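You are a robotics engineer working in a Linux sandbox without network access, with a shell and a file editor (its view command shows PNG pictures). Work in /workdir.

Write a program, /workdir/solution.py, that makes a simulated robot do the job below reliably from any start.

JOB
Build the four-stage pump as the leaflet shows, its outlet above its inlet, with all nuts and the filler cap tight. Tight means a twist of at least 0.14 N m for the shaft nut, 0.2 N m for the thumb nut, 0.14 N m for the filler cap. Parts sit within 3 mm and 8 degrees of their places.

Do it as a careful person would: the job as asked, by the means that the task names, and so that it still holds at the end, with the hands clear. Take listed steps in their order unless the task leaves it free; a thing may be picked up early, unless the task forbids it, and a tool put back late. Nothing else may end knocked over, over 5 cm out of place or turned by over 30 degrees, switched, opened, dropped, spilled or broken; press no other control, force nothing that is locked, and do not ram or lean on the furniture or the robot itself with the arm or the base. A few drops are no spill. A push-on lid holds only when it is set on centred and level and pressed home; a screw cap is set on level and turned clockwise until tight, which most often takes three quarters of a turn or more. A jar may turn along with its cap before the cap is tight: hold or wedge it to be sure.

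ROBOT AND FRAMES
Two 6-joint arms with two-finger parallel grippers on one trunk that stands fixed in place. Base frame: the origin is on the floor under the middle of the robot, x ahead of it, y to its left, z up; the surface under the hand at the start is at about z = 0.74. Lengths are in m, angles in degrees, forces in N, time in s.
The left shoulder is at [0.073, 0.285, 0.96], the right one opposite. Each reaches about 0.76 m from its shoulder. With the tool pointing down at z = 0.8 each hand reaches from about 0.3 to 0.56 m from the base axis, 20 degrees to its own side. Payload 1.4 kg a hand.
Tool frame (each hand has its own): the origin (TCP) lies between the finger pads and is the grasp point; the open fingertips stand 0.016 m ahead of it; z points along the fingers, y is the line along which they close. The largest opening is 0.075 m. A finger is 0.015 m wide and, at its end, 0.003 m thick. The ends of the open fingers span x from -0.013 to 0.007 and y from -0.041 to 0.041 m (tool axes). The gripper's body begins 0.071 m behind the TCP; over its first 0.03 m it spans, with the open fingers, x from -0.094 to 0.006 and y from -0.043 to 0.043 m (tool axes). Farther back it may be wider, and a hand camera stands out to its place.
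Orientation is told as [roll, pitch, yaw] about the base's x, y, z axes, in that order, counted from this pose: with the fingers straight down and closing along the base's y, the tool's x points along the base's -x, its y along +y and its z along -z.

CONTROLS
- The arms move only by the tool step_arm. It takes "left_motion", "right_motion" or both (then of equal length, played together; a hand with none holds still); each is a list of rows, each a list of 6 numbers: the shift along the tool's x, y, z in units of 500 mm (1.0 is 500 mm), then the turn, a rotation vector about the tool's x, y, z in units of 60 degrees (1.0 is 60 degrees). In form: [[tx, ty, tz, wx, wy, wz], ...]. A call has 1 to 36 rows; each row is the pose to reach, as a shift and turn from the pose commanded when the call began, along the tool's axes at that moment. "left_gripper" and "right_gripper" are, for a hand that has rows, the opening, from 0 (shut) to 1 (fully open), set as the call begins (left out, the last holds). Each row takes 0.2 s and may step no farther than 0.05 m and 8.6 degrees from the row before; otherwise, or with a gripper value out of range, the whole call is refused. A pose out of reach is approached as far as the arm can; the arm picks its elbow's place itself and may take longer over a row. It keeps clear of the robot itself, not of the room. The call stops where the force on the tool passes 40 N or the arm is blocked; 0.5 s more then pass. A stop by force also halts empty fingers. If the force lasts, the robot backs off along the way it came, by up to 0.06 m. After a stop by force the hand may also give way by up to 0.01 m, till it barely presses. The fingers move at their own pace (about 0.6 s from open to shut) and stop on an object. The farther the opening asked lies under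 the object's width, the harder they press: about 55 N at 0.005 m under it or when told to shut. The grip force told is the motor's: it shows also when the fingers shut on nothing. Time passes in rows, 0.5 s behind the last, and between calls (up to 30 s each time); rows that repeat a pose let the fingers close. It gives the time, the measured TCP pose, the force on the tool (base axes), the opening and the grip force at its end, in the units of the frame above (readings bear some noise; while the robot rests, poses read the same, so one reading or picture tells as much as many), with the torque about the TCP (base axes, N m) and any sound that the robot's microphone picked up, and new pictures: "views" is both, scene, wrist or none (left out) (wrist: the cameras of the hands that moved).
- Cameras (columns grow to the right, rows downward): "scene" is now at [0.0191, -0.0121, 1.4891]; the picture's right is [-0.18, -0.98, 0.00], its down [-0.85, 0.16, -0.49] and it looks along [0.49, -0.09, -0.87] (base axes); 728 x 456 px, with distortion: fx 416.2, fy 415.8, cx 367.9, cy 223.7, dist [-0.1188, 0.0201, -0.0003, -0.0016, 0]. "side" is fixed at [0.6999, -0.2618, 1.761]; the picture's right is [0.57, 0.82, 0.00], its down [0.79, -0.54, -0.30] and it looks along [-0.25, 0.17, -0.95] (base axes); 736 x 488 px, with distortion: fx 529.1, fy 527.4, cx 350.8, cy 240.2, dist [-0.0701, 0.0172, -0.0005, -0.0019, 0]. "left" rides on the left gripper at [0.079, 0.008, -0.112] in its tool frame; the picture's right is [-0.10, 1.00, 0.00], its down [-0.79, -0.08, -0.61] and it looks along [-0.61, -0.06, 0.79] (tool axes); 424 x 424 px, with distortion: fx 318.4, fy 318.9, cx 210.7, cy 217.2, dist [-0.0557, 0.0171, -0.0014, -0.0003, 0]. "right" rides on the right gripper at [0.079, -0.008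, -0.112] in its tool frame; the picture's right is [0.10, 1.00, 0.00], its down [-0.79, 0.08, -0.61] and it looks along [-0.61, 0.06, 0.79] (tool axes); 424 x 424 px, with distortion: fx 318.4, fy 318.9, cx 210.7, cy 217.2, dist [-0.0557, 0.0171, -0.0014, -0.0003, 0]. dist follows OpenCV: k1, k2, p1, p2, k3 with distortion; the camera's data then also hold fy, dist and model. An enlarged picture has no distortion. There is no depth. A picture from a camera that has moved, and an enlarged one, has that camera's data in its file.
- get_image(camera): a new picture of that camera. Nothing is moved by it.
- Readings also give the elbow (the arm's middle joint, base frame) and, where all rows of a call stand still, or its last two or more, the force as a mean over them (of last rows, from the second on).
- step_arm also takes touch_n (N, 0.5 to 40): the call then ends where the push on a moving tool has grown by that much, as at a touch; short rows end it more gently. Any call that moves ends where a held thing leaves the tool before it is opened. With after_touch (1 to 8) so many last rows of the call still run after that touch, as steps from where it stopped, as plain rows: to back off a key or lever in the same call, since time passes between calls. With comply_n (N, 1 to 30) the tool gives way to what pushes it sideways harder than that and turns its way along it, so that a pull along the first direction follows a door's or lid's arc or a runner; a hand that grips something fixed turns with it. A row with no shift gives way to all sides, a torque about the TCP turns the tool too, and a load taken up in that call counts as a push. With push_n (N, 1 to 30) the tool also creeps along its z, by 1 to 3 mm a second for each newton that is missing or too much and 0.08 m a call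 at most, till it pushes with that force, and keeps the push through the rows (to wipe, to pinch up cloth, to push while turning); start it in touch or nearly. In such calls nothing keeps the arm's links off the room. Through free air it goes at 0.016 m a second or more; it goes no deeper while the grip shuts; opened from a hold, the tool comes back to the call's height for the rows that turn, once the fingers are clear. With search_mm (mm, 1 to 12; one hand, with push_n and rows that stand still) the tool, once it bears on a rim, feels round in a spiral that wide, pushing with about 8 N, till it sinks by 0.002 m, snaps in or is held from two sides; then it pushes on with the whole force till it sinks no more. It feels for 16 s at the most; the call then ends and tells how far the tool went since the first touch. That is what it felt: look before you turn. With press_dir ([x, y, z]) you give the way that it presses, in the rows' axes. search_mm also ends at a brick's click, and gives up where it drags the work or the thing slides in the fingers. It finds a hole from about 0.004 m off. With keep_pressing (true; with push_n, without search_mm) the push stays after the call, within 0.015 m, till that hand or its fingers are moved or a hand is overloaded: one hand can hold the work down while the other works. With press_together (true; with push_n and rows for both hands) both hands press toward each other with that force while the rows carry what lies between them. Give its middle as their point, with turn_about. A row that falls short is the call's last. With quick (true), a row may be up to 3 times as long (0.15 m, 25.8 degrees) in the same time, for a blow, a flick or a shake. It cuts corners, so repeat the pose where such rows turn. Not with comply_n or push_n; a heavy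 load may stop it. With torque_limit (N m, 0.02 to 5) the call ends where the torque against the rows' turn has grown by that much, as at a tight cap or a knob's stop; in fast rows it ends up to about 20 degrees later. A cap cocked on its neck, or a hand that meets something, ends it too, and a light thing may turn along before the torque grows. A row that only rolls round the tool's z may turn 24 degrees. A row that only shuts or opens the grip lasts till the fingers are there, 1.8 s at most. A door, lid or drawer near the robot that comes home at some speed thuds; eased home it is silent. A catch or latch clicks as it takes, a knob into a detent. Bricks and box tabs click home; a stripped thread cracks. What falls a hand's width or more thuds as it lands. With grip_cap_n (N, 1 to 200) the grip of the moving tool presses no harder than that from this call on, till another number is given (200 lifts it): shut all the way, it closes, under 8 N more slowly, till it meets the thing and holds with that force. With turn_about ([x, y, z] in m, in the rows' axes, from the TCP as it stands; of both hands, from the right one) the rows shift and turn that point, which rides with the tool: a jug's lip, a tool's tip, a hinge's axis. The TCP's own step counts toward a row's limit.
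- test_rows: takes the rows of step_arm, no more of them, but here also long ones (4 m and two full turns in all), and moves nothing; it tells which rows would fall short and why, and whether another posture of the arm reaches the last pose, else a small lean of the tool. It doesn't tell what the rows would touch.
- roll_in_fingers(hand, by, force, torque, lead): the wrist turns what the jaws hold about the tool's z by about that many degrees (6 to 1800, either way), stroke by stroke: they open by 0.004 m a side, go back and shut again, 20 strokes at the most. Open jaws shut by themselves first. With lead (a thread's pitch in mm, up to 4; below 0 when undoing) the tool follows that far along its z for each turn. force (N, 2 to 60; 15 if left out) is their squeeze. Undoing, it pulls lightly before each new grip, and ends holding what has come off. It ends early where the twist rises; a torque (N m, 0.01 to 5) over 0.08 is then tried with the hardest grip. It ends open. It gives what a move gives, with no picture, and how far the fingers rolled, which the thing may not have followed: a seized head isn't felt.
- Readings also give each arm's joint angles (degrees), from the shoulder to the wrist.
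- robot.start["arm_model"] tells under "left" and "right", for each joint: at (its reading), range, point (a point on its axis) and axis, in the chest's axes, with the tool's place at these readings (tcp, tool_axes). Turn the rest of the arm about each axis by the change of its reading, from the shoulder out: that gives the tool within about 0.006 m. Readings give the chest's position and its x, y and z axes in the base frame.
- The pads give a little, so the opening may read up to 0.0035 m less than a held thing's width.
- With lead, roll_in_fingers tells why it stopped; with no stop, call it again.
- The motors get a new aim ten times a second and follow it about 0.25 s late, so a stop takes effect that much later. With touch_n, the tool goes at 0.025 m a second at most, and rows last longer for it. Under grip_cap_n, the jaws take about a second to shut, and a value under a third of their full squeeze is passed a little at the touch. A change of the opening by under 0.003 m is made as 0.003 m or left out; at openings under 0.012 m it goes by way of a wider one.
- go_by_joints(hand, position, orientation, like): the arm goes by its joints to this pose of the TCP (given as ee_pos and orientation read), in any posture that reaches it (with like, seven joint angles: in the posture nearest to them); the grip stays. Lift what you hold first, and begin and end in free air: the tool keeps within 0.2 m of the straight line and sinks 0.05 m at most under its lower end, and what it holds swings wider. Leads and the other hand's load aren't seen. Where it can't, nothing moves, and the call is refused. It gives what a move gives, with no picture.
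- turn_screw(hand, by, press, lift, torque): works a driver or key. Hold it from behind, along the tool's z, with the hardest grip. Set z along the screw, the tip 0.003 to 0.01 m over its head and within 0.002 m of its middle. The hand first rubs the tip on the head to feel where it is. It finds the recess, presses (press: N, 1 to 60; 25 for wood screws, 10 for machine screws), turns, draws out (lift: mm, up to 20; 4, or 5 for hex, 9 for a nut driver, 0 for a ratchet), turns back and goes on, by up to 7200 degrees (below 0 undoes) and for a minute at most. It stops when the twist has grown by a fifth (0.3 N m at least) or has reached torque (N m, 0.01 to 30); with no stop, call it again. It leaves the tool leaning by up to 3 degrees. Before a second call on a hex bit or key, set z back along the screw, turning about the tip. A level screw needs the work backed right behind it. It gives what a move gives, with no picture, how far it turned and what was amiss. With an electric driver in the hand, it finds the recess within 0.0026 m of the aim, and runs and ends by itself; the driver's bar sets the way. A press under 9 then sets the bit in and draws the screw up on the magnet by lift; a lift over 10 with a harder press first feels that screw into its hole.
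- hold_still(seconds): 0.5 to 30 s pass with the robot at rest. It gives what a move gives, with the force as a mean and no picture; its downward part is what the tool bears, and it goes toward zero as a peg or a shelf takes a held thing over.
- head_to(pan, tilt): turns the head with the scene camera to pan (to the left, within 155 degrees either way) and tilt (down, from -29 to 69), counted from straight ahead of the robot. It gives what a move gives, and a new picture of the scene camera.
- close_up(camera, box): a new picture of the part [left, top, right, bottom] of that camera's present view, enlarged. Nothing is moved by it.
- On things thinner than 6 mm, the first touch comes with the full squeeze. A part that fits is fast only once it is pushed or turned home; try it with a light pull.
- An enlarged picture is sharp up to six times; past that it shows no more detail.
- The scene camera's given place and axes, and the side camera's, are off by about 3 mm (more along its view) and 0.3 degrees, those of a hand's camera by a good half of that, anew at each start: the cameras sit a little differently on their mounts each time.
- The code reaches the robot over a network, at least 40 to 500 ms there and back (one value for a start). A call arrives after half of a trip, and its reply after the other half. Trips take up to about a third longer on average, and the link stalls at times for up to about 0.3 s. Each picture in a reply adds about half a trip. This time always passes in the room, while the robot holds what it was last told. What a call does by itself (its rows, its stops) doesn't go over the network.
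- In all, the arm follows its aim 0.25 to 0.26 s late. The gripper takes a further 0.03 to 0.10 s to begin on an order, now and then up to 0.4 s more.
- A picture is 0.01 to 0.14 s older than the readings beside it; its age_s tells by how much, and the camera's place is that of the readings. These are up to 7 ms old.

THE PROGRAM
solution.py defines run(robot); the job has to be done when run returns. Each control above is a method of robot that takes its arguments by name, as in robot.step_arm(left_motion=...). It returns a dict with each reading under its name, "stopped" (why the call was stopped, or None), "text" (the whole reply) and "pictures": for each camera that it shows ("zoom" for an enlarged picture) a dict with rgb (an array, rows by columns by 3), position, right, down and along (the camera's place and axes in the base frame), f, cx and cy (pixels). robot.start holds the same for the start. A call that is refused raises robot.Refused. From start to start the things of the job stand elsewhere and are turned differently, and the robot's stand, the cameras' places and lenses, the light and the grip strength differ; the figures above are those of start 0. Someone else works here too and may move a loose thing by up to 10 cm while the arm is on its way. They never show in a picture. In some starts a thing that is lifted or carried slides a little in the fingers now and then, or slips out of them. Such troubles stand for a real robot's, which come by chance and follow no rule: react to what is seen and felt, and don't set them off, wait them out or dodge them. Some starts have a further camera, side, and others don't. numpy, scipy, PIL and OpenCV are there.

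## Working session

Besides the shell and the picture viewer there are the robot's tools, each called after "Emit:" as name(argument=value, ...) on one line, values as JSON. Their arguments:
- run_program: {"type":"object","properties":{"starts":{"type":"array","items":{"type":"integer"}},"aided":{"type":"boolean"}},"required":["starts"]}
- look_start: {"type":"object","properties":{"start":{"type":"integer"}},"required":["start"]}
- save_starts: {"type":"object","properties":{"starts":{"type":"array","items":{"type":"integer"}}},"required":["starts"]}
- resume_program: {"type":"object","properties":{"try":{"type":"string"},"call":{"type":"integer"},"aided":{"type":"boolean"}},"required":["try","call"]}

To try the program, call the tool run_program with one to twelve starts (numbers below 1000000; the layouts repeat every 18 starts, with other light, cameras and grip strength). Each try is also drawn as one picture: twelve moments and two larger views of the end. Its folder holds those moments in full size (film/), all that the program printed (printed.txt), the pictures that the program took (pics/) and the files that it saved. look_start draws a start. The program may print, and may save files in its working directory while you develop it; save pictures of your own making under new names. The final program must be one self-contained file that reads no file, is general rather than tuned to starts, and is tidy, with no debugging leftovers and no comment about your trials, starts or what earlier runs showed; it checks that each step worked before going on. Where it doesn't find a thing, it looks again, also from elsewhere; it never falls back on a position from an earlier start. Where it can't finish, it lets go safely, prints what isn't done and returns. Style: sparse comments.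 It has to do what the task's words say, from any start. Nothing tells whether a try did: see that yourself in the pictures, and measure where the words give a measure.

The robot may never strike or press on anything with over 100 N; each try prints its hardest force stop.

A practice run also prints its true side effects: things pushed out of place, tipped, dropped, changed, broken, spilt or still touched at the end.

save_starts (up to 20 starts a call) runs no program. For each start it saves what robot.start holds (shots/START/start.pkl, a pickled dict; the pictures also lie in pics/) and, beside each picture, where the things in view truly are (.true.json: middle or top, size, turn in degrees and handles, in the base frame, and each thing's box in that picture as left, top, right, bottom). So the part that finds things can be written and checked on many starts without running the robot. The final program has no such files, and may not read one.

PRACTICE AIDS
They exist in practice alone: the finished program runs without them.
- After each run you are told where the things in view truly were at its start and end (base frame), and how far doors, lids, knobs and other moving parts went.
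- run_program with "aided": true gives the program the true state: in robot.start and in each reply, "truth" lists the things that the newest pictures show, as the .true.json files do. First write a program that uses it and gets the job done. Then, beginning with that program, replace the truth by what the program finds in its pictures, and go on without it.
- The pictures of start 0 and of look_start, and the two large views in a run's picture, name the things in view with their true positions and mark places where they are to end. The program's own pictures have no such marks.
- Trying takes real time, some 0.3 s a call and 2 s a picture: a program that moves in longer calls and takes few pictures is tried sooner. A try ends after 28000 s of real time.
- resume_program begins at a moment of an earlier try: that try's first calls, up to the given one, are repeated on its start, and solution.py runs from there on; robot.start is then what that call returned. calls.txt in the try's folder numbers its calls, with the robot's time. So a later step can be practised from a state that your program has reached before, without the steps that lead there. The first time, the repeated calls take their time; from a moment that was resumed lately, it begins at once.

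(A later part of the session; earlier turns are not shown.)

```bash
cd /workdir; cat src/h_job.py
```

```text
# ---------------------------------------------------------------- the job

PITCH = 0.00125


class Job:
    def __init__(self, robot):
        self.robot = robot
        self.arms = [Arm(robot, hand) for hand in ("left", "right")]
        self.head = HeadCamera(robot)
        self.bench = self.planner = None
        self.done = 0
        self.mishaps = (Trouble, robot.Refused, np.linalg.LinAlgError)

    # ------------------------------------------------------------ getting about

    def go(self, arm, goal, without=None, **options):
        """Moves to a posture by the shortest way that is clear, slowly where it is tight."""
        def with_lifts(q):
            p, R = arm.pose(q)
            back = unit((arm.link.base - p) * [1, 1, 0])
            along = -unit(R[:, 2] * [1, 1, 0] - R[:, 0] * [1, 1, 0])
            shifts = [0.05 * UP, 0.05 * along + 0.01 * UP, 0.07 * (along + UP), 0.12 * UP,
                      0.12 * back + (1.02 - p[2]) * UP, (1.06 - p[2]) * UP]
            return [q] + [lifted for lifted in (arm.nearest(p + shift, R) for shift in shifts) if arm.link.margin(lifted) > 0]

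        load = arm.held and arm.held.balls()
        routes = [np.array([arm.q, a, b, goal]) for a in with_lifts(arm.q) for b in with_lifts(goal)]
        routes.sort(key=lambda route: travel(route).sum())
        best, spare = None, -np.inf
        for route in routes:
            way = spread(route, 0.5 - 0.5 * np.cos(np.linspace(0, np.pi, 40 + int(12 * travel(route).sum()))))
            p, R = arm.pose(way)
            gap = self.bench.clearance(arm, p, R, options.get("grip", arm.width), without, load)
            ends = [gap[k] - 0.002 + 0.15 * np.linalg.norm(p - p[k], axis=1) for k in (0, -1)]
            room = (gap - np.minimum(np.minimum(*ends), 0.025)).min()
            if room > spare:
                best, spare = (way, gap), room
                least = gap.min(), gap[0], gap[-1]
            if spare >= 0:
                break
        log("go", arm.hand, "spare %.1f" % (spare * 1e3), np.array(least) * 1e3)
        way, gap = best
        if not arm.follow(way[1:], haste=np.clip(ndimage.minimum_filter1d(gap, 5) / 0.035, 0.25, 1), **options):
            raise Trouble("the arm was stopped: %s" % arm.reply["stopped"])

    def nearest_arm(self, t):
        return min(self.arms, key=lambda arm: np.linalg.norm(arm.link.base - t))

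    def park(self, arm):
        if np.abs(arm.q - arm.home).max() > 5 * DEG:
            self.go(arm, arm.home, speed=0.24)
        if arm.adrift:
            arm.jump(arm.home)

    def view_from(self, arm, target, distance, turn=0.0, lean=25.0, roll=0.0):
        """Moves the hand's camera to where it sees the target past the fingers."""
        extra = np.stack(np.meshgrid([0, -12, 12, -25, 25], [0, 8, 16, 26], [0, 0.03, 0.06, 0.1, 0.15]), -1).reshape(-1, 3)
        R = leaning(bearing(target - arm.link.base) + turn + extra[:, 0], lean + extra[:, 1]) @ about(2, roll * DEG)
        p = target - R @ arm.mount[1] @ unit(np.array([0, -0.3, 1])) * (distance + extra[:, 2:]) - R @ arm.mount[0]
        cost = self.bench.strain(arm, p, R, arm.width, least=0.02) + np.abs(extra) @ [0.02, 0.04, 10]
        if not np.isfinite(cost.min()):
            raise Trouble("there is no place to look from")
        q = arm.angles(p[cost.argmin()], R[cost.argmin()])
        self.go(arm, q)
        if arm.adrift:
            arm.jump(q)

    # ------------------------------------------------------------ looking

    def calibrate(self, arm):
        bench = self.bench
        for turn, lean, distance, roll in ((0, 25, 0.32, 0), (-25, 40, 0.26, 0), (25, 20, 0.26, 0), (30, 45, 0.26, 12),
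                                           (-25, 15, 0.28, -12), (0, 35, 0.22, 0)):
            self.view_from(arm, bench.at(0, 0.04), distance, turn, lean, roll)
            view = arm.look(box_points(bench.at(0, 0.09), [0.09, 0.1, 0.11]))
            fit = search_model(view, bench.edges(), bench.t, bench.R, arm.uncertainty(bench.t))
            if fit.score > 0.4:
                arm.learn(view, fit, bench.t, bench.R)
            log("calib", arm.hand, "%.2f" % fit.score, (fit.t - bench.t) * 1e3)
        arm.narrow_limits()
        ok = arm.find_fingers()
        log("fingers", ok, arm.finger_shift * 1e3, arm.errors[:6] / DEG)

    def find(self, name):
        """The loose parts of a kind: from the head, then more closely, then from the hands."""
        bench = self.bench
        for arm in self.arms:
            self.park(arm)
        looks = [(self.head, None)] + [(self.head, np.array([x, y, TABLE])) for x in (0.4, 0.68) for y in (0, 0.33, -0.33)]
        looks += [(arm, bench.t + [x, y * arm.side, 0]) for x, y in ((0.13, 0.03), (0, 0.16), (-0.12, 0.03)) for arm in self.arms]
        for camera, spot in looks:
            with suppress(Trouble):
                if camera is not self.head:
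                    self.view_from(camera, spot, 0.3)
                Survey(bench, camera, None if spot is None else box_points(spot, [0.18, 0.2, 0]))
            if camera is not self.head:
                self.park(camera)
            parts = [part for part in bench.loose if part.name == name]
            if parts:
                return parts
        raise Trouble("the %s is nowhere to be seen" % name)

    def sight(self, arm, part, cov=None):
        """Measures a loose part with the hand's camera."""
        view, edges = arm.look(part.outline(0.014 if cov is None else 0.006)), part_edges(part.name)
        fit = Fit(part.t, part.R) if cov is None else fit_model(view, edges, part.t, part.R, widened(cov, 0.9, [0.4, 0.4, 1]))
        B = arm.uncertainty(part.t)
        B = widened(B @ B.T, 4 if cov is None else 2, [0.3, 0.3, 5])
        for yaw in np.arange(0, part.size.period % 360 or 1, 10):
            if fit.score < 0.6:
                fit = max(fit, search_model(view, edges, part.t, about(2, yaw * DEG) @ part.R, B, 0.6, 3), key=by_score)
        log("sight", part.name, "%.2f" % fit.score, (fit.t - part.t) * 1e3, rotvec(fit.R) / DEG)
        keep("sight", view, name=part.name, t=fit.t, Rt=fit.R, score=fit.score)
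        if fit.score < 0.35:
            self.bench.loose.remove(part)
            raise Trouble("the %s is not where it was" % part.name)
        part.t, part.R = fit.t, upright(fit.R) @ fit.R
        return fit.cov

    def see_held(self, arm):
        """Measures how the part lies in the fingers; tells whether that is still as it was thought to."""
        held = arm.held
        p, R = arm.pose()
        fit = Fit(p, R)
        for margin, shift, turn, tries in ((0.006, 1.0, 3, 6), (0.014, 3.0, 12, 24)):
            if fit.score < 0.38:
                view = arm.look(p + held.outline(margin) @ R.T)
                p, R = arm.pose()
                B = np.kron(np.eye(2), R) @ slack([shift, 0.5, shift], [1, turn, 1])
                fit = max(fit, search_model(view, part_edges(held.name), p + R @ held.t, R @ held.R, B, 0.45, tries), key=by_score)
        t, axes = (fit.t - p) @ R, R.T @ fit.R
        log("held", held.name, "%.2f" % fit.score, (t - held.t) * 1e3, rotvec(axes @ held.R.T) / DEG)
        keep("held", view, name=held.name, t=fit.t, Rt=fit.R, score=fit.score)
        if fit.score < 0.3:
            return False
        steady = np.linalg.norm(t - held.t) < 0.006 and axes[:, 2] @ held.R[:, 2] > np.cos(9 * DEG)
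        held.t, held.R = t, axes
        return steady

    def see_pump(self, arm, height):
        """The pump's pose as this arm finds it from where it is."""
        bench = self.bench
        view = arm.look(box_points(bench.at(0, height), [0.03, 0.06, 0.07]))
        if arm.held:
            p, R = arm.pose()
            view.cover(p + arm.held.outline(0.001) @ R.T)
        B = arm.uncertainty(bench.t)
        fit = search_model(view, bench.edges(), bench.t, bench.R, widened(B @ B.T, 0.7, 0.1), 0.45, 4)
        log("pump", "%.2f" % fit.score, (fit.t + fit.R[:, 2] * height - bench.at(0, height)) * 1e3, rotvec(fit.R @ bench.R.T) / DEG)
        keep("pump", view, t=fit.t, Rt=fit.R, score=fit.score, built=[(b.name, b.t, b.R) for b in bench.built], bench=(bench.t, bench.R))
        return view, (fit if fit.score > 0.35 else Fit(bench.t, bench.R))

    def see_on_post(self, arm, place, heights):
        """The pump as found from here, and the height of a part's foot on its post, if it is near one of these."""
        size = KINDS[place.name]
        _, pump = self.see_pump(arm, min(max(heights) + 0.02, 0.17))
        yaws = [place.yaw] if place.yaw is not None else np.arange(0, size.period, 7) if place.torque else [0]
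        guesses = [Part(place.name, pump.t + pump.R @ [0, place.y, z], pump.R @ about(2, yaw * DEG)) for z in heights for yaw in yaws]
        view = arm.look(np.vstack([part.outline(0.008) for part in guesses]))
        fit = Fit(pump.t, pump.R)
        for part in guesses:
            fit = max(fit, fit_model(view, self.bench.edges_of(part, pump), part.t, part.R, slack([0.6, 0.6, 2], [1, 1, 3])),
                      key=by_score)
            if fit.score > 0.6:
                break
        t = (fit.t - pump.t) @ pump.R
        log("on post", place.name, "%.2f" % fit.score, t * 1e3, rotvec(fit.R) / DEG)
        keep("post", view, name=place.name, t=fit.t, Rt=fit.R, score=fit.score)
        return pump, (t[2] if fit.score > 0.42 else None)

    # ------------------------------------------------------------ handling

    def hover(self, plan):
        arm, part = plan.arm, plan.part
        p, R = grasp_pose(part.name, part.t, plan.pick, plan.lean)
        self.go(arm, arm.nearest(p + (part.size.height + 0.035) * UP, R), grip=0.075)
        return self.sight(arm, part)

    def pick(self, plan, cov):
        arm, part, size = plan.arm, plan.part, plan.part.size
        p, R = grasp_pose(part.name, part.t, plan.pick, plan.lean)
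        self.go(arm, arm.nearest(p + (size.height - size.tips + 0.008) * UP, R), speed=0.08, grip=size.opening)
        self.sight(arm, part, cov)
        p, R = grasp_pose(part.name, part.t, plan.pick, plan.lean)
        arm.settle(*arm.pose(arm.nearest(p + (size.height - size.tips + 0.004) * UP, R)), within=0.0015)
        arm.straight(p, R, speed=0.04)
        miss = arm.settle(p, R)
        if miss > 0.005:
            raise Trouble("the fingers do not get round the %s" % part.name)
        arm.grip(size.squeeze)
        log("gripped", part.name, "miss %.1f" % (miss * 1e3), "width %.1f" % (arm.width * 1e3), (arm.pose()[0] - p) * 1e3, arm.force)
        if not arm.holds(size):
            raise Trouble("the fingers missed the %s" % part.name)
        p, R = arm.pose()
        arm.held = Part(part.name, (part.t - p) @ R * [1, 0, 1], R.T @ part.R)
        self.bench.loose.remove(part)
        arm.follow(arm.nearest(p + 0.025 * UP, R), speed=0.06)

    def carrying(self, arm, t, heading, yaw=None):
        """The tool's pose that has the held part upright at t."""
        held = arm.held
        R = leaning(heading, np.arctan2(-held.R[0, 2], -held.R[2, 2]) / DEG)
        R = upright(R @ held.R) @ R
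        if yaw is not None:
            R = about(2, wrap(yaw - bearing((R @ held.R)[:, 0]), held.size.period) * DEG) @ R
        return t - R @ held.t, R

    def let_go(self, arm, width):
        arm.held = None
        arm.grip(width)

    def set_down(self, arm, spot, heading):
        self.go(arm, arm.angles(*self.carrying(arm, spot + 0.015 * UP, heading)))
        self.see_held(arm)
        for z in (0.005, 0.001, -0.003, -0.006):
            p, R = self.carrying(arm, spot + z * UP, heading)
            arm.straight(p, R, speed=0.03)
            if arm.pose()[0][2] > p[2] + 0.002:
                break
        p, R = arm.pose()
        part = Part(arm.held.name, p + R @ arm.held.t, upright(R @ arm.held.R) @ R @ arm.held.R)
        log("set down", part.name, (part.t - spot) * 1e3)
        self.let_go(arm, part.size.opening)
        self.bench.loose.append(part)
        arm.follow(arm.nearest(p + (part.size.height + 0.01) * UP, R), speed=0.06)

    def put_aside(self, arm):
        options = []
        for spot in self.planner.free_spots(arm.held):
            for heading in bearing(spot - arm.link.base) + np.array([0, -20, 20, -40, 40]):
                p, R = self.carrying(arm, spot, heading)
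                options.append((self.bench.strain(arm, p[None], R[None], arm.held.size.opening)[0], spot, heading))
        cost, spot, heading = min(options, key=lambda option: option[0], default=(np.inf, None, None))
        if not np.isfinite(cost):
            raise Trouble("there is no room to set the %s down" % arm.held.name)
        self.set_down(arm, spot, heading)

    def pull_nearer(self, part):
        """Hooks the shut fingertips into the bore of a part that is too far to grip, and draws it in."""
        arm = self.nearest_arm(part.t)
        heading = bearing(part.t - arm.link.base)

        def hook(lean):
            return grasp_pose(part.name, part.t + (part.size.height - 0.003 - part.size.tips) * UP, heading, lean)

        leans = np.arange(30, 64.0)
        cost = self.bench.strain(arm, *hook(leans), 0.0, part)
        if not np.isfinite(cost.min()):
            raise Trouble("the %s is out of reach" % part.name)
        p, R = hook(leans[cost.argmin()])
        self.go(arm, arm.nearest(p + 0.025 * UP, R), grip=0.075)
        self.sight(arm, part, self.sight(arm, part))
        p, R = hook(leans[cost.argmin()])
        ways = -np.linspace(0.01, 0.05, 5)[:, None, None] * toward(heading + np.array([0, -25, 25, -50, 50]))
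        room = gaps(part.t + ways, part.size.radius, self.bench.blocks(part) + self.bench.tray).min(0)
        way = ways[-1, room.clip(max=0.015).argmax()]
        arm.grip(0.0)
        arm.straight(p + 0.01 * UP, R, speed=0.04)
        arm.settle(p + 0.008 * UP, R, within=0.001)
        arm.straight(p - 0.001 * UP, R, speed=0.02)
        log("hooked", leans[cost.argmin()], (arm.pose()[0] - p) * 1e3, arm.force)
        arm.straight(p + way - 0.001 * UP, R, speed=0.03)
        log("pulled", (arm.pose()[0] - p - way) * 1e3, arm.force)
        arm.straight(p + way + 0.03 * UP, R, speed=0.06)
        self.bench.loose.remove(part)
        self.bench.loose.append(Part(part.name, part.t + way, part.R))

    def fetch(self, place):
        """Takes a part in a grip that suits its place, setting it down on the way if need be."""
        for _ in range(4):
            plan = self.planner.best(place, self.find(place.name))
            if not np.isfinite(plan.cost):
                self.pull_nearer(plan.part)
                continue
            cov = self.hover(plan)
            self.planner.last = plan = self.planner.refined(plan, place)
            log("plan", place.name, plan.arm.hand, {k: np.round(v, 3).tolist() for k, v in vars(plan).items() if k not in ("arm", "part", "cell", "turn") and v is not None})
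            if np.isfinite(plan.cost):
                self.pick(plan, cov)
                if plan.spot is None:
                    return plan
                self.set_down(plan.arm, plan.spot, plan.place)
        raise Trouble("there is no good grip on the %s" % place.name)

    # ------------------------------------------------------------ putting parts on

    def line_up(self, arm, place, heading):
        """Brings the held part right over its post; gives the tool's pose for each height and turn of the part."""
        pump = Fit(self.bench.t, self.bench.R)

        def pose_at(z, turn=0.0):
            yaw = None if place.yaw is None else bearing(pump.R[:, 0]) + place.yaw + turn
            return self.carrying(arm, pump.t + pump.R @ [0, place.y, z], heading + turn, yaw)

        self.go(arm, arm.angles(*pose_at(place.entry + HOVER)))
        for _ in range(3):
            if not self.see_held(arm):
                raise Trouble("the %s has slid in the fingers" % place.name)
            _, pump = self.see_pump(arm, place.entry - 0.02)
            goal = pose_at(place.entry + 0.004)
            if np.linalg.norm(arm.pose()[0] - goal[0]) < 0.0012:
                break
            arm.straight(*goal, speed=0.03)
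            miss = arm.settle(*goal)
            log("lined up %.1f" % (miss * 1e3))
        return pose_at

    def wiggle(self, arm, pose_at, z, radius, twist):
        """Rubs round in a circle while bearing lightly down."""
        path = []
        for angle in np.arange(30, 721, 30):
            size = min(1, angle / 120, (720 - angle) / 120)
            p, R = pose_at(z, twist * size * np.sin(angle * DEG / 2))
            path.append(arm.angles(p + radius * size * toward(angle), R))
        arm.follow(path, speed=0.01, spin=12)

    def lower(self, arm, place, pose_at, goal):
        """Lowers the held part along its post, easing it past what it catches on; gives the height reached."""
        def height():
            return goal + arm.pose()[0][2] - pose_at(goal)[0][2]

        marks = np.r_[place.entry - np.array([0.003, 0.01, 0.018, 0.026, 0.045]), place.seat + np.array([0.02, 0.01])]
        last = goal - (0.002 if goal < place.rest + 0.001 else 0)
        for z in sorted(marks[(marks > goal + 0.003) & (marks < place.entry)], reverse=True) + [last]:
            arm.straight(*pose_at(z), speed=0.03)
            log("lower %.1f" % (z * 1e3), (arm.pose()[0] - pose_at(z)[0]) * 1e3, arm.force)
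            for radius, twist in ((0, 0), (0.0015, 4), (0.003, 10)):
                if height() < max(z, goal) + 0.0025:
                    break
                if radius:
                    self.wiggle(arm, pose_at, height() - 0.005, radius, twist * (place.name == "impeller"))
                arm.straight(*pose_at(min(z, max(z - 0.003, height() - 0.006))), speed=0.03)
                log("wiggled" if radius else "pushed", (arm.pose()[0] - pose_at(z)[0]) * 1e3, arm.force)
            if height() > max(z, goal) + 0.0025:
                break
        return height()

    def put_on(self, place):
        plan = self.fetch(place)
        arm = plan.arm
        for _ in range(3):
            pose_at = self.line_up(arm, place, plan.place)
            z = self.lower(arm, place, pose_at, plan.lowest)
            if z < max(place.seat + 0.007 if place.name == "diffuser" else place.entry - 0.004, plan.lowest + 0.0025):
                break
            arm.straight(*pose_at(place.entry + HOVER), speed=0.04)
        else:
            raise Trouble("the %s does not go onto its post" % place.name)
        if place.torque:
            free = self.planner.turning_room(arm, place, plan.lean)[:plan.cell[1]][::-1]
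            turn = min(90, 5 * np.argmin(np.r_[free, False]))
            log("first turn", turn, "z %.1f" % (z * 1e3))
            arm.follow([arm.angles(*pose_at(z - 0.0015, -a)) for a in np.linspace(0, turn, 10)[1:]], spin=30, torque_limit=place.torque)
        self.let_go(arm, KINDS[place.name].release)
        return arm

    def inspect(self, arm, place):
        """Height of a part on its post, seen from the front; None if it is not there."""
        heights = np.arange(place.seat, place.entry, 0.005)
        for turn, distance in ((0, 0.2), (25 * arm.side, 0.22)):
            self.view_from(arm, self.bench.at(place.y, place.seat + 0.02), distance, turn, 30)
            for guesses in (heights[:3], heights[3:]):
                z = self.see_on_post(arm, place, guesses)[1] if len(guesses) else None
                if z is not None:
                    return z
        return None

    def press_home(self, arm, place, z):
        """Bears on a hanging part on both sides of its post and rubs it down."""
        size, bench = KINDS[place.name], self.bench
        width, top = {"diffuser": (0.03, size.height), "impeller": (0.022, 0.009), "head": (0.036, HEAD.top * MM)}.get(
            place.name, (0.013, size.height))
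        headings, leans = self.planner.headings, np.arange(20, 66, 2.5)[:, None]

        def bearing_on(pump, z, heading, lean):
            R = leaning(heading, lean)
            return pump.t + pump.R @ [0, place.y, z + top] - R @ CORNER, R

        cost = sum(bench.strain(arm, *bearing_on(bench, height, headings, leans), width, least=-0.002) for height in (z, place.seat))
        i, k = np.unravel_index((cost + (HEADINGS / 30) ** 2 + leans / 40).argmin(), cost.shape)
        if not np.isfinite(cost[i, k]):
            raise Trouble("the %s hangs out of reach" % place.name)
        self.go(arm, arm.angles(*bearing_on(bench, z + 0.012, headings[k], leans[i, 0])), grip=width + 0.012)
        _, pump = self.see_pump(arm, z + 0.04)

        def pose_at(z, turn=0.0):
            return bearing_on(pump, z, headings[k] + turn, leans[i, 0])

        arm.settle(*pose_at(z + 0.004), within=0.001)
        arm.grip(width)
        self.wiggle(arm, pose_at, z - 0.003, 0.002, 10 * (place.name == "impeller"))
        arm.straight(*pose_at(max(place.seat - 0.002, z - 0.008)), speed=0.02)
        arm.straight(*pose_at(z + 0.01), speed=0.05, grip=width + 0.012)

    def tighten(self, at_hand, place, z, until=None):
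        """Turns a nut down stroke by stroke, until two strokes in a row stop at its torque."""
        size, bench = KINDS[place.name], self.bench
        arm, lean, first, last = self.planner.strokes(place, at_hand)
        log("strokes", arm.hand, lean, first, last)
        for other in self.arms:
            if other is not arm:
                self.park(other)
        headings = np.linspace(last, first, 3)
        posts = np.tile(bench.at(place.y, place.seat), (3, 1))

        def pose_at(z, heading):
            post = [np.interp(heading, headings, axis) for axis in posts.T]
            return grasp_pose(place.name, post + (z - place.seat) * UP, heading, lean)

        def swing(z, start, end, **options):
            return arm.follow([arm.angles(*pose_at(z, a)) for a in np.linspace(start, end, 16)[1:]], **options)

        for k, heading in enumerate(headings):
            if k:
                swing(z + 0.02, headings[k - 1], heading)
            else:
                self.go(arm, arm.nearest(*pose_at(z + 0.02, heading)), grip=size.opening)
            if np.linalg.norm(arm.pose()[0] - pose_at(z + 0.02, heading)[0]) > 0.012:
                raise Trouble("the hand does not get over the %s" % place.name)
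            _, pump = self.see_pump(arm, min(z, 0.17))
            posts[k] = pump.t + pump.R @ [0, place.y, place.seat]
        arm.straight(*pose_at(z, first), speed=0.04)

        stops, turned, unseen, before = 0, 0.0, np.inf, np.inf
        while turned < 720 + 1.5 * 360 * (place.rest - place.seat) / PITCH:
            if unseen > 500 or until and z < until + 0.001:
                pump, seen = self.see_on_post(arm, place, [z])
                posts[2] = pump.t + pump.R @ [0, place.y, place.seat]
                if seen and 500 < unseen < np.inf and seen > before - 0.3 * PITCH * unseen / 360:
                    log("STALLED", seen)
                    return arm, seen < place.seat + 0.001
                z, unseen, before = seen or z, 0.0, seen or np.inf
            end = last if until is None else max(last, first - (z - until) / PITCH * 360)
            if end > first - 15:
                break
            arm.grip(size.squeeze)
            if not arm.holds(size):
                raise Trouble("the fingers missed the %s" % place.name)
            free = swing(z - 0.002, first, end, spin=40 if z > place.seat + 0.0012 else 25, torque_limit=place.torque)
            heading = bearing(-arm.pose()[1][:, 0])
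            log("stroke z %.1f" % (z * 1e3), "to %.0f" % heading, free, (arm.pose()[0] - pose_at(z, heading)[0]) * 1e3, arm.force, arm.torque, arm.width)
            turned, unseen = turned + first - heading, unseen + first - heading
            z = max(z - (first - heading) / 360 * PITCH, place.seat)
            arm.grip(size.opening)
            stops = 0 if free else stops + 1
            if stops > 1 and first - heading < 30 or stops > 4 or end > last:
                break
            swing(z, heading, first, spin=42)
        return arm, stops > 1 or until is not None

    # ------------------------------------------------------------ the whole job

    def prepare(self):
        for arm in self.arms:
            arm.jump(arm.home)
        self.bench = find_pump(self.head)
        self.planner = Planner(self.bench, self.arms)
        Survey(self.bench, self.head)
        for arm in self.arms:
            self.calibrate(arm)
            self.park(arm)

    def recover(self):
        for arm in self.arms:
            if arm.held:
                self.put_aside(arm)
            arm.grip(min(arm.width + 0.012, 0.075))
            self.park(arm)

    def seat(self, arm, place):
        """Sees to it that the part is all the way down its post; gives its height."""
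        for _ in range(5):
            z = self.inspect(arm, place)
            if z is None:
                raise Trouble("the %s is not on its post" % place.name)
            if z < place.rest + (0.0025 if place.torque else 0.0013):
                return z
            self.press_home(arm, place, z)
        raise Trouble("the %s does not go all the way down" % place.name)

    def screw_down(self, arm, place, z):
        """The head would tip under one tight thumb nut, so the first is only run down till the second is tight."""
        other = THUMB_NUTS[0]
        arm, tight = self.tighten(arm, place, z, place.seat + 0.0002 if place is other else None)
        z = self.inspect(arm, place)
        if not tight or z is None or z > place.seat + 0.0013:
            raise Trouble("the %s is not screwed home" % place.name)
        for nut in THUMB_NUTS if place is THUMB_NUTS[1] else []:
            arm, tight = self.tighten(arm, nut, nut.seat)
            if not tight:
                raise Trouble("a thumb nut is not tight")

    def all_loose(self, name):
        """Whether every part of this kind that is still to be fitted stands on the table."""
        Survey(self.bench, self.head)
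        return [part.name for part in self.bench.loose].count(name) >= [place.name for place in STEPS[self.done:]].count(name)

    def install(self, place):
        arm = self.nearest_arm(self.bench.t)
        self.planner.start_afresh()
        for attempt in range(8):
            try:
                if attempt:
                    self.recover()
                if not attempt or self.all_loose(place.name) or self.inspect(arm, place) is None:
                    arm = self.put_on(place)
                z = self.seat(arm, place)
                if place.torque:
                    self.screw_down(arm, place, z)
                self.bench.built.append(Part(place.name, self.bench.at(place.y, place.seat), self.bench.R))
                return
            except self.mishaps as trouble:
                log("TROUBLE", trouble)
                checkpoint("t%d.%d" % (self.done, attempt), self)
                reason = trouble
                self.planner.shun_last()
        raise Trouble(reason)

    def build(self):
        for place in STEPS[self.done:]:
            checkpoint(self.done, self)
            self.install(place)
            self.done += 1

    def withdraw(self):
        """Sets down what is held and takes both hands clear."""
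        for _ in range(3):
            with suppress(*self.mishaps):
                return self.recover()
        print("The hands could not be taken clear.")

    def stands_true(self):
        """Whether the pump still stands in its fixture as it did."""
        bench = self.bench
        view = self.head.look(box_points(bench.at(0, 0.09), [0.07, 0.09, 0.11]))
        fit = search_model(view, bench.edges(), bench.t, bench.R, slack(1, 1))
        shift = fit.t + 0.18 * fit.R[:, 2] - bench.at(0, 0.18)
        log("stands", "%.2f" % fit.score, shift * 1e3)
        return fit.score > 0.3 and np.linalg.norm(shift) < 0.005


def run(robot):
    job = Job(robot)
    try:
        job.prepare()
        job.build()
    except job.mishaps as trouble:
        print("Stopped: %s. Not done: %s." % (trouble, ", ".join(place.name for place in STEPS[job.done:])))
    if job.bench:
        job.withdraw()
        if not job.stands_true():
            print("The pump does not stand true in its fixture.")
```

```bash
cd /workdir; cat src/d_arm.py src/e_bench.py
```

```text
# ---------------------------------------------------------------- the arms

def between(a, b, shares):
    """Poses on the straight way from pose a to pose b."""
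    shares = np.asarray(shares, float)[:, None]
    return a[0] + shares * (b[0] - a[0]), rotation(shares * rotvec(b[1] @ a[1].T)) @ a[1]


def resampled(way, marks):
    return np.array([np.interp(marks, np.arange(len(way)), joint) for joint in way.T]).T


def spread(way, shares):
    """Postures at these shares of a way's length."""
    lengths = np.r_[0, np.cumsum(travel(way) + 1e-9)]
    return resampled(way, np.interp(shares * lengths[-1], lengths, np.arange(len(way))))


def travel(way):
    return np.linalg.norm(np.diff(way, axis=0) * [2, 2, 2, 1, 1, 0.5], axis=1)


class Arm:
    """One arm, moved in true coordinates by way of an error model learnt from its camera."""

    # Joint offsets, sag, shift and turn of the arm's base, shift and turn of the tool.
    SPREAD = np.r_[np.array([0.7, 0.7, 0.7, 4, 2.5, 3, 0.5, 0.5, 1, 0.5]) * DEG,
                   [0.015] * 3, [0.4 * DEG] * 3, [0.003] * 3, [0.7 * DEG] * 3]
    STICTION = np.array([0.12, 0.33, 0.22, 0.2, 0.25, 0.22]) * DEG
    STIFFNESS = np.array([80, 80, 80, 15, 15, 15])

    def __init__(self, robot, hand):
        self.robot, self.hand = robot, hand
        self.side = 1 if hand == "left" else -1
        self.link = Linkage(robot.start, hand)
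        self.errors = np.zeros(len(self.SPREAD))
        self.doubt = np.diag(self.SPREAD)
        self.sightings = []
        self.finger_shift = np.zeros(3)
        self.read(robot.start)
        self.lens = View(robot.start["pictures"][hand])
        self.mount = self.lens.seen_from(*self.link.forward(self.q))
        self.aim, self.adrift = self.q, True
        self.home = self.link.inverse(np.array([0.22, 0.47 * self.side, 0.98]), leaning(30 * self.side, 20))
        self.held = None

    def read(self, reply):
        turn = Rotation.from_euler("xyz", reply[self.hand + "_orientation"], degrees=True).as_matrix()
        self.q = self.link.refined(self.link.from_readings(reply[self.hand + "_joint angles"]),
                                   reply[self.hand + "_ee_pos"], turn @ FLIP)
        self.width = reply[self.hand + "_width"]
        self.force = np.array(reply[self.hand + "_ft_force"])
        self.torque = np.array(reply[self.hand + "_ft_torque"])
        return reply

    @staticmethod
    def bend(q, e):
        pitch = np.cumsum(q[..., 1:4], axis=-1)
        sag = np.zeros(q.shape)
        sag[..., 1:4] = e[6:9] * np.sin(pitch + [0, np.pi / 2, 0])
        sag[..., 4] = e[9] * np.cos(pitch[..., 2]) * np.sin(q[..., 4])
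        return e[:6] + sag

    def pose(self, q=None, errors=None):
        """True pose of the tool at these readings."""
        q = self.q if q is None else q
        e = self.errors if errors is None else errors
        p, R = self.link.forward(q + self.bend(q, e))
        R = R @ rotation(e[19:22])
        p = p + R @ (e[16:19] + self.finger_shift) - self.link.base
        tilt = rotation(e[13:16])
        return self.link.base + e[10:13] + apply(tilt, p), tilt @ R

    def angles(self, p, R):
        """Readings at which the tool truly has this pose."""
        e = self.errors
        back = rotation(-e[13:16])
        R = back @ R
        p = apply(back, p - self.link.base - e[10:13]) + self.link.base - R @ (e[16:19] + self.finger_shift)
        true = self.link.inverse(p, R @ rotation(-e[19:22]))
        return true - self.bend(true - self.bend(true - e[:6], e), e)

    def margin(self, p, R):
        return self.link.margin(self.angles(p, R))

    def narrow_limits(self):
        """The joints' stops lie at true angles, so what a reading is off by is lost from its range."""
        shift = -2 * self.errors[:6]
        self.link.limits += np.c_[shift.clip(min=0), shift.clip(max=0)]
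        self.link.limits[3, 1] -= 4 * DEG

    def forearm(self, p, R):
        """True points along the forearm with the tool at this pose."""
        q = self.angles(p, R)
        return self.link.forearm(q + self.bend(q, self.errors)) + self.errors[10:13]

    def camera(self, q=None, errors=None):
        p, R = self.pose(q, errors)
        return p + R @ (self.mount[0] - self.finger_shift), R @ self.mount[1]

    def look(self, points):
        """An enlarged picture of the points, placed where the camera truly is."""
        box = self.lens.box_round(points, self.camera())
        view = View(self.robot.close_up(camera=self.hand, box=box)["pictures"]["zoom"])
        axes = view.R @ self.mount[1].T
        self.q = self.link.refined(self.q, view.p - axes @ self.mount[0], axes)
        view.p, view.R = self.camera()
        p, R = self.pose()
        for solid in finger_solids(self.width):
            view.cover(p + solid @ R.T)
        return view

    def find_fingers(self):
        """Measures where the open fingers lie before the camera."""
        p, R = self.pose()
        view = self.look(p + box_points([-0.005, 0, 0], [0.005, 0.047, 0.016]) @ R.T)
        view.mask[:] = 0
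        p, R = self.pose()
        fit = fit_model(view, finger_edges(self.width), p, R, slack(2, 0.17))
        if fit.score > 0.55:
            self.finger_shift = self.finger_shift + (fit.t - p) @ R
        return fit.score > 0.55

    def misjudged(self, q, errors, t):
        """The twist by which a thing at t would seem off if the errors were these."""
        (p, R), (p1, R1) = self.camera(q), self.camera(q, errors)
        turn = R @ R1.T
        return np.r_[p + turn @ (t - p1) - t, rotvec(turn)]

    def uncertainty(self, t):
        """One-sigma twists of a thing at t as this arm's camera sees it."""
        B = np.array([self.misjudged(self.q, self.errors + 0.01 * d, t) / 0.01 for d in self.doubt.T]).T
        return np.linalg.cholesky(B @ B.T + slack(0.6, 0.15) ** 2)

    def learn(self, view, fit, t, R):
        """Refines the error model from a fit of a thing whose true pose is (t, R)."""
        weight = np.linalg.inv(np.linalg.cholesky(fit.cov + slack(0.4, 0.12) ** 2))
        self.sightings.append((self.q, (fit.t - view.p) @ view.R, view.R.T @ fit.R, t, R, weight))

        def residuals(x):
            rows = []
            for q, seen_t, seen_R, t, R, weight in self.sightings:
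                p, axes = self.camera(q, x * self.SPREAD)
                rows.append(weight @ np.r_[p + axes @ seen_t - t, rotvec(axes @ seen_R @ R.T)])
            return np.concatenate(rows)

        x = self.errors / self.SPREAD
        for round_ in range(3):
            r = residuals(x)
            J = np.array([residuals(x + 1e-3 * d) - r for d in np.eye(len(x))]).T / 1e-3
            weights = 1 / np.sqrt(1 + (r / 3) ** 2) if round_ else np.ones(len(r))
            H = (J * weights[:, None]).T @ J + np.eye(len(x))
            x = x - np.linalg.solve(H, J.T @ (weights * r) + x)
        self.errors = x * self.SPREAD
        self.doubt = self.SPREAD[:, None] * np.linalg.cholesky(np.linalg.inv(H))
        return np.abs(residuals(x)).max()

    def nearest(self, p, R):
        """The posture at this place with the least extra lean."""
        tilts = rotation(np.outer(np.arange(0, 41, 2) * -DEG, np.cross(UP, unit((p - self.link.base) * [1, 1, 0]))))
        q = self.angles(p, tilts @ R)
        margins = self.link.margin(q)
        return q[np.argmax(margins.clip(max=2))]

    def send(self, aims, grip=None, **options):
        """Plays joint aims as rows; tells whether they ran to the end."""
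        for k in range(0, len(aims), 36):
            p0, R0 = self.link.forward(self.aim)
            p, R = self.link.forward(aims[k:k + 36])
            rows = np.c_[(p - p0) @ R0 / 0.5, rotvec(R0.T @ R) / DEG / 60]
            order = {self.hand + "_motion": rows.tolist(), **options}
            if grip is not None:
                order[self.hand + "_gripper"] = float(np.clip(grip / 0.075, 0, 1))
            self.reply = self.read(self.robot.step_arm(**order))
            short = self.reply["stopped"] or "out of reach" in self.reply["text"]
            self.aim = self.q if short else aims[k:k + 36][-1]
            self.adrift = self.adrift or bool(short)
            if self.held and ("left the tool" in self.reply["text"] or not self.holds(self.held.size)):
                name, self.held = self.held.name, None
                raise Trouble("the %s slipped out of the fingers" % name)
            if short:
                return False
        return True

    def with_lead(self, way, keep):
        """Aims that lead each joint by as much as its friction and the load hold it back."""
        if self.held:
            heights = self.link.forward(way[:, None] + 1e-3 * np.vstack([np.zeros(6), np.eye(6)]))[0][..., 2]
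            way = way + (heights[:, 1:] - heights[:, :1]) / 1e-3 * self.held.size.weight / self.STIFFNESS
        lead = np.clip(self.aim - way[0], -keep * self.STICTION, keep * self.STICTION)
        aims = way + np.linspace(1, 0, len(way))[:, None] * (self.aim - way[0] - lead)
        aims[0] += lead
        for k, step in enumerate(np.diff(way, axis=0), 1):
            full = np.sign(step) * np.maximum(self.STICTION, np.sign(step) * lead)
            lead = lead + np.clip(full - lead, -10 * np.abs(step), 10 * np.abs(step))
            aims[k] += lead
        return np.clip(aims, self.link.limits[:, 0] + 0.005, self.link.limits[:, 1] - 0.005)

    def follow(self, path, speed=0.2, spin=38.0, keep=1.0, haste=(1.0,), **options):
        """Goes through joint postures, in m/s and degrees/s scaled along the way by haste, easing into the last."""
        way = np.vstack([self.q, path])
        if np.isnan(way).any():
            raise Trouble("a pose is out of reach")
        way = self.with_lead(resampled(way, np.linspace(0, len(way) - 1, min(12 * len(way), 320))), keep)
        p, R = self.link.forward(way)
        turns = np.linalg.norm(rotvec(R[:-1].transpose(0, 2, 1) @ R[1:]), axis=1) / DEG
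        haste = np.interp(np.linspace(0, 1, len(turns)), np.linspace(0, 1, len(haste)), haste)
        rows = np.r_[0, np.cumsum(np.maximum(np.linalg.norm(np.diff(p, axis=0), axis=1) / speed, turns / spin) / haste)] / 0.2
        paces = np.r_[np.ones(int(rows[-1]) + 1), 0.4, 0.1]
        marks = np.interp(np.cumsum(paces) / paces.sum() * rows[-1], rows, np.arange(len(rows)))
        return self.send(resampled(way, marks), **options)

    def straight(self, p, R=None, **options):
        start = self.pose()
        goal = p, start[1] if R is None else R
        return self.follow(self.angles(*between(start, goal, np.linspace(0, 1, 7)[1:])), **options)

    def settle(self, p, R, within=0.0007, tries=5):
        """Nudges the tool to a pose, with the first three joints alone once its turn is right."""
        for _ in range(tries):
            here, axes = self.pose()
            if np.linalg.norm(rotvec(axes @ R.T)) > 0.9 * DEG:
                goal = self.angles(p, R)
            elif np.linalg.norm((here - p) * [1, 1, 0.6]) > within:
                J = (self.pose(self.q + 1e-3 * np.eye(6)[:3])[0] - here).T / 1e-3
                goal = self.q + np.r_[np.linalg.solve(J.T @ J + 1e-4 * EYE, J.T @ (p - here)), 0, 0, 0]
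            else:
                break
            self.follow(goal, speed=0.012, keep=4.0)
        return np.linalg.norm(self.pose()[0] - p)

    def grip(self, width, **options):
        self.send(self.aim[None], grip=width, **options)
        return self.width

    def holds(self, size):
        return abs(self.width - 2 * size.waist + 0.001) < 0.004

    def jump(self, q):
        """Goes to a posture by the joints, which also makes the aim known again."""
        p, R = self.link.forward(q)
        angles = Rotation.from_matrix(R @ FLIP).as_euler("xyz", degrees=True)
        self.read(self.robot.go_by_joints(hand=self.hand, position=p.tolist(), orientation=angles.tolist()))
        self.aim, self.adrift = q, False


# ---------------------------------------------------------------- what stands where

def kind(radius, height, waist, tips, hue, period=360.0, weight=0.0):
    """A part's size, the radius where it is gripped, the fingertips' height there, its colour and its symmetry."""
    return SimpleNamespace(radius=radius * MM, height=height * MM, waist=waist * MM, tips=tips * MM, period=period,
                           opening=(2 * waist + 11) * MM, release=(2 * waist + (6 if waist > 20 else 11)) * MM,
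                           squeeze=(2 * waist - 8) * MM, hue=hue, weight=weight)


KINDS = {
    "seal": kind(12, 11, 12, 2, (-0.04, 0.13)),
    "impeller": kind(23.5, 12, 23.5, 1.5, (0, 0), 60),
    "sleeve": kind(9.5, 12, 9.5, 2.5, (0.13, -0.38)),
    "diffuser": kind(29, 28, 29, 17, (-0.07, 0.17), weight=0.45),
    "shaft nut": kind(9.7, 14, 9.7, 4, (-0.06, 0.15), 360 / 14),
    "head": kind(29, 40, 12.3, 26.5, (-1.2, 0), weight=2.1),
    "collar": kind(9, 8, 9, 1.5, (0.93, 0.08)),
    "thumb nut": kind(13, 14, 13, 4, (0.14, -0.54), 360 / 16, 0.3),
    "cap": kind(14.6, 14, 14.6, 3, (-0.06, 0.16), 360 / 18, 0.3),
}
CORNER = np.array([0.004, 0.0, 0.0155])
OWN_BODY = [[0, 0, 0.158, 0.405, 0, 0, 0.88], [0.06, 0.3, 0, 0, 0, 0.06, 1.1], [0.06, -0.3, 0, 0, 0, 0.06, 1.1]]


class Part:
    def __init__(self, name, t, R=EYE):
        self.name, self.t, self.R = name, np.array(t, float), R

    @property
    def size(self):
        return KINDS[self.name]

    @property
    def yaw(self):
        return bearing(self.R[:, 0])

    def outline(self, margin=0.0):
        """Points round the part, for framing a picture."""
        r = self.size.radius
        flat = [r * toward(a) for a in range(0, 360, 45)]
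        if self.name == "head":
            flat += [np.array(v) * MM for v in ([-47, 0, 0], [0, 63, 0], [0, -63, 0])]
        flat = np.array(flat) + margin * unit(np.array(flat))
        return self.t + np.vstack([flat - margin / 2 * UP, flat + (self.size.height + margin / 2) * UP]) @ self.R.T

    def blocks(self):
        """Upright rounded boxes: x, y, half length, half width, yaw, rounding, top."""
        x, y, z = self.t
        if self.name != "head":
            return [[x, y, 0, 0, 0, self.size.radius, z + self.size.height]]
        port = self.t - 0.03 * self.R[:, 0]
        top = z + HEAD.top * MM
        return [[x, y, 0, 0, 0, 0.029, top], [x, y, 0, 0.05, self.yaw, 0.012, top], [x, y, 0, 0, 0, 0.0123, z + 0.04],
                [port[0], port[1], 0.016, 0.011, self.yaw, 0, top]]

    def balls(self):
        """Balls that fill the part."""
        r = min(self.size.radius, self.size.height / 2)
        spots = (self.size.radius - r) * toward(np.arange(0, 360, 45)) + r * UP
        if self.name == "head":
            r, spots = 0.013, np.vstack([0.016 * toward(np.arange(0, 360, 45)), [[-0.035, 0, 0], [0, 0.05, 0.006], [0, -0.05, 0.006]]]) + 0.013 * UP
        return np.c_[self.t + spots @ self.R.T, np.full(len(spots), r)]

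    def solids(self):
        """Cylinders and boxes that hide what lies behind, in the part's own frame."""
        if self.name == "head":
            return head_solids()
        tiers = {"impeller": [(22, 9), (9.1, 12)], "diffuser": [(29, 23.6), (23.4, 28)]}.get(self.name)
        tiers = np.array(tiers) * MM if tiers else [(self.size.radius * 0.96, self.size.height)]
        return np.array([[0, 0, r, 0, top] for r, top in tiers]), np.zeros((0, 2, 3))


def grasp_pose(name, t, heading, lean):
    """The tool's pose with its fingertips beside a part that stands at t."""
    R = leaning(heading, lean)
    short = (3.1 - 0.06 * np.asarray(lean, float)[..., None]) * MM
    return t + KINDS[name].tips * UP - short * toward(heading) - R @ CORNER, R


def gaps(points, radii, blocks):
    """Least distance from each ball to the blocks."""
    x, y, long, wide, yaw, rounding, top = np.asarray(blocks, np.float32).T
    points = points.astype(np.float32)
    dx, dy, above = points[..., :1] - x, points[..., 1:2] - y, points[..., 2:] - top
    c, s = np.cos(yaw * np.float32(DEG)), np.sin(yaw * np.float32(DEG))
    beside = np.hypot((np.abs(dx * c + dy * s) - long).clip(min=0), (np.abs(dy * c - dx * s) - wide).clip(min=0)) - rounding
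    outside = np.hypot(beside.clip(min=0), above.clip(min=0))
    return (outside + np.maximum(beside, above).clip(max=0)).min(-1) - radii


class Bench:
    """The pump, the loose parts and the tray."""

    def __init__(self, t, R):
        self.t, self.R = t, R
        self.level = t[2]
        self.loose, self.built, self.tray, self.walls = [], [], [], []
        self.tabletop = None

    def at(self, y, z):
        return self.t + self.R @ [0, y, z]

    @property
    def yaw(self):
        return bearing(self.R[:, 0])

    def solids(self):
        """What the built parts hide, in the pump's frame."""
        cylinders, boxes = [np.zeros((0, 5))], [np.zeros((0, 2, 3))]
        for part in self.built:
            t = (part.t - self.t) @ self.R
            own = part.solids()
            cylinders.append(own[0] + [t[0], t[1], 0, t[2], t[2]])
            boxes.append(own[1] + t)
        return np.vstack(cylinders), np.vstack(boxes)

    def edges(self):
        """Edge model of the pump as far as it is built."""
        solids = self.solids()
        large = [((part.t - self.t) @ self.R, part_edges(part.name)) for part in self.built if part.name in ("diffuser", "head")]

        def edges(eye):
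            parts = [model(eye - t) + np.r_[t, np.zeros(8)] for t, model in large[-2:]]
            return unhidden(np.vstack([base_edges(eye)] + parts), eye, *solids)
        return edges

    def edges_of(self, part, pump):
        """Edge model of a part on the pump, without what the pump hides."""
        t, R = (part.t - pump.t) @ pump.R, pump.R.T @ part.R
        cylinders, boxes = (np.vstack(pair) for pair in zip(base_solids(), self.solids()))

        def edges(eye):
            E = part_edges(part.name)(eye)
            return unhidden(np.c_[t + E[:, :3] @ R.T, E], t + R @ eye, cylinders, boxes, 0.001)[:, 3:]
        return edges

    def outlines(self):
        """Corner points of convex pieces that make up the pump."""
        d = PUMP
        pieces = [box_points([0, 0, 9], [d.fixture_x, d.fixture_y, 9]), box_points([0, 0, 35], [28, 30, 22]),
                  box_points([0, 0, d.shaft_top / 2], [5, 5, d.shaft_top / 2])]
        pieces += [box_points([0, s * d.rod_y, d.rod_top / 2], [4, 4, d.rod_top / 2]) for s in (-1, 1)]
        return [self.t + piece * MM @ self.R.T for piece in pieces] + [part.outline() for part in self.built]

    def blocks(self, without=None):
        d, yaw = PUMP, self.yaw
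        pump = [[0, 0, d.fixture_x, d.fixture_y, 0, 22], [0, 0, 0, 0, d.body_r, d.ring_top], [-30, 0, 20, 13, 0, 48],
                [0, 0, 0, 0, d.hex_r, d.shaft_top]] + [[0, s * d.rod_y, 0, 0, 4, d.rod_top] for s in (-1, 1)]
        blocks = [[*(self.t + self.R @ [x, y, 0])[:2], long, wide, yaw, r, self.level + top]
                  for x, y, long, wide, r, top in np.array(pump) * MM]
        return blocks + [b for part in self.loose + self.built if part is not without for b in part.blocks()]

    def clearance(self, arm, p, R, width, without=None, load=None):
        """Least gap round the hand and the forearm; the fingers may come close to the table and the tray."""
        balls = hand_balls(round(width / MM))
        if load is not None:
            balls = np.vstack([balls, load])
        points = p[..., None, :] + balls[:, :3] @ np.swapaxes(R, -1, -2)
        low, high = points.reshape(-1, 3).min(0) - 0.07, points.reshape(-1, 3).max(0) + 0.07
        blocks = self.blocks(without)
        near = [b for b in blocks if b[6] > low[2] and (low[:2] - 0.08 < b[:2]).all() and (b[:2] < high[:2] + 0.08).all()]
        forearm = np.nan_to_num(arm.forearm(p, R), nan=2.0)
        floor = self.tray + [[0, 0, 9, 9, 0, 0, self.level]]
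        return np.min([gaps(points[..., FINGER_BALLS:, :], balls[FINGER_BALLS:, 3], floor).min(-1),
                       gaps(points, balls[:, 3], near + self.walls + OWN_BODY).min(-1),
                       gaps(forearm, 0.048, [b for b in blocks if b[6] > self.level + 0.1]).min(-1)], axis=0)

    def strain(self, arm, p, R, width, without=None, load=None, least=0.003):
        """Cost of poses from their nearness to joint limits and to things; infinite where they can't be had."""
        q = arm.angles(p, R)
        margin = arm.link.margin(q)
        cost = np.full(margin.shape, np.inf)
        ok = margin > 1.0
        if ok.any():
            gap = self.clearance(arm, np.broadcast_to(p, ok.shape + (3,))[ok], R[ok], width, without, load)
            stretch = np.exp(-(q[ok, 2] / DEG + 45) / 18)
            cost[ok] = np.where(gap > least, 3 * np.exp(-margin[ok] / 3) + 6 * np.exp(-np.abs(gap) / 0.005) + stretch, np.inf)
        return cost
```

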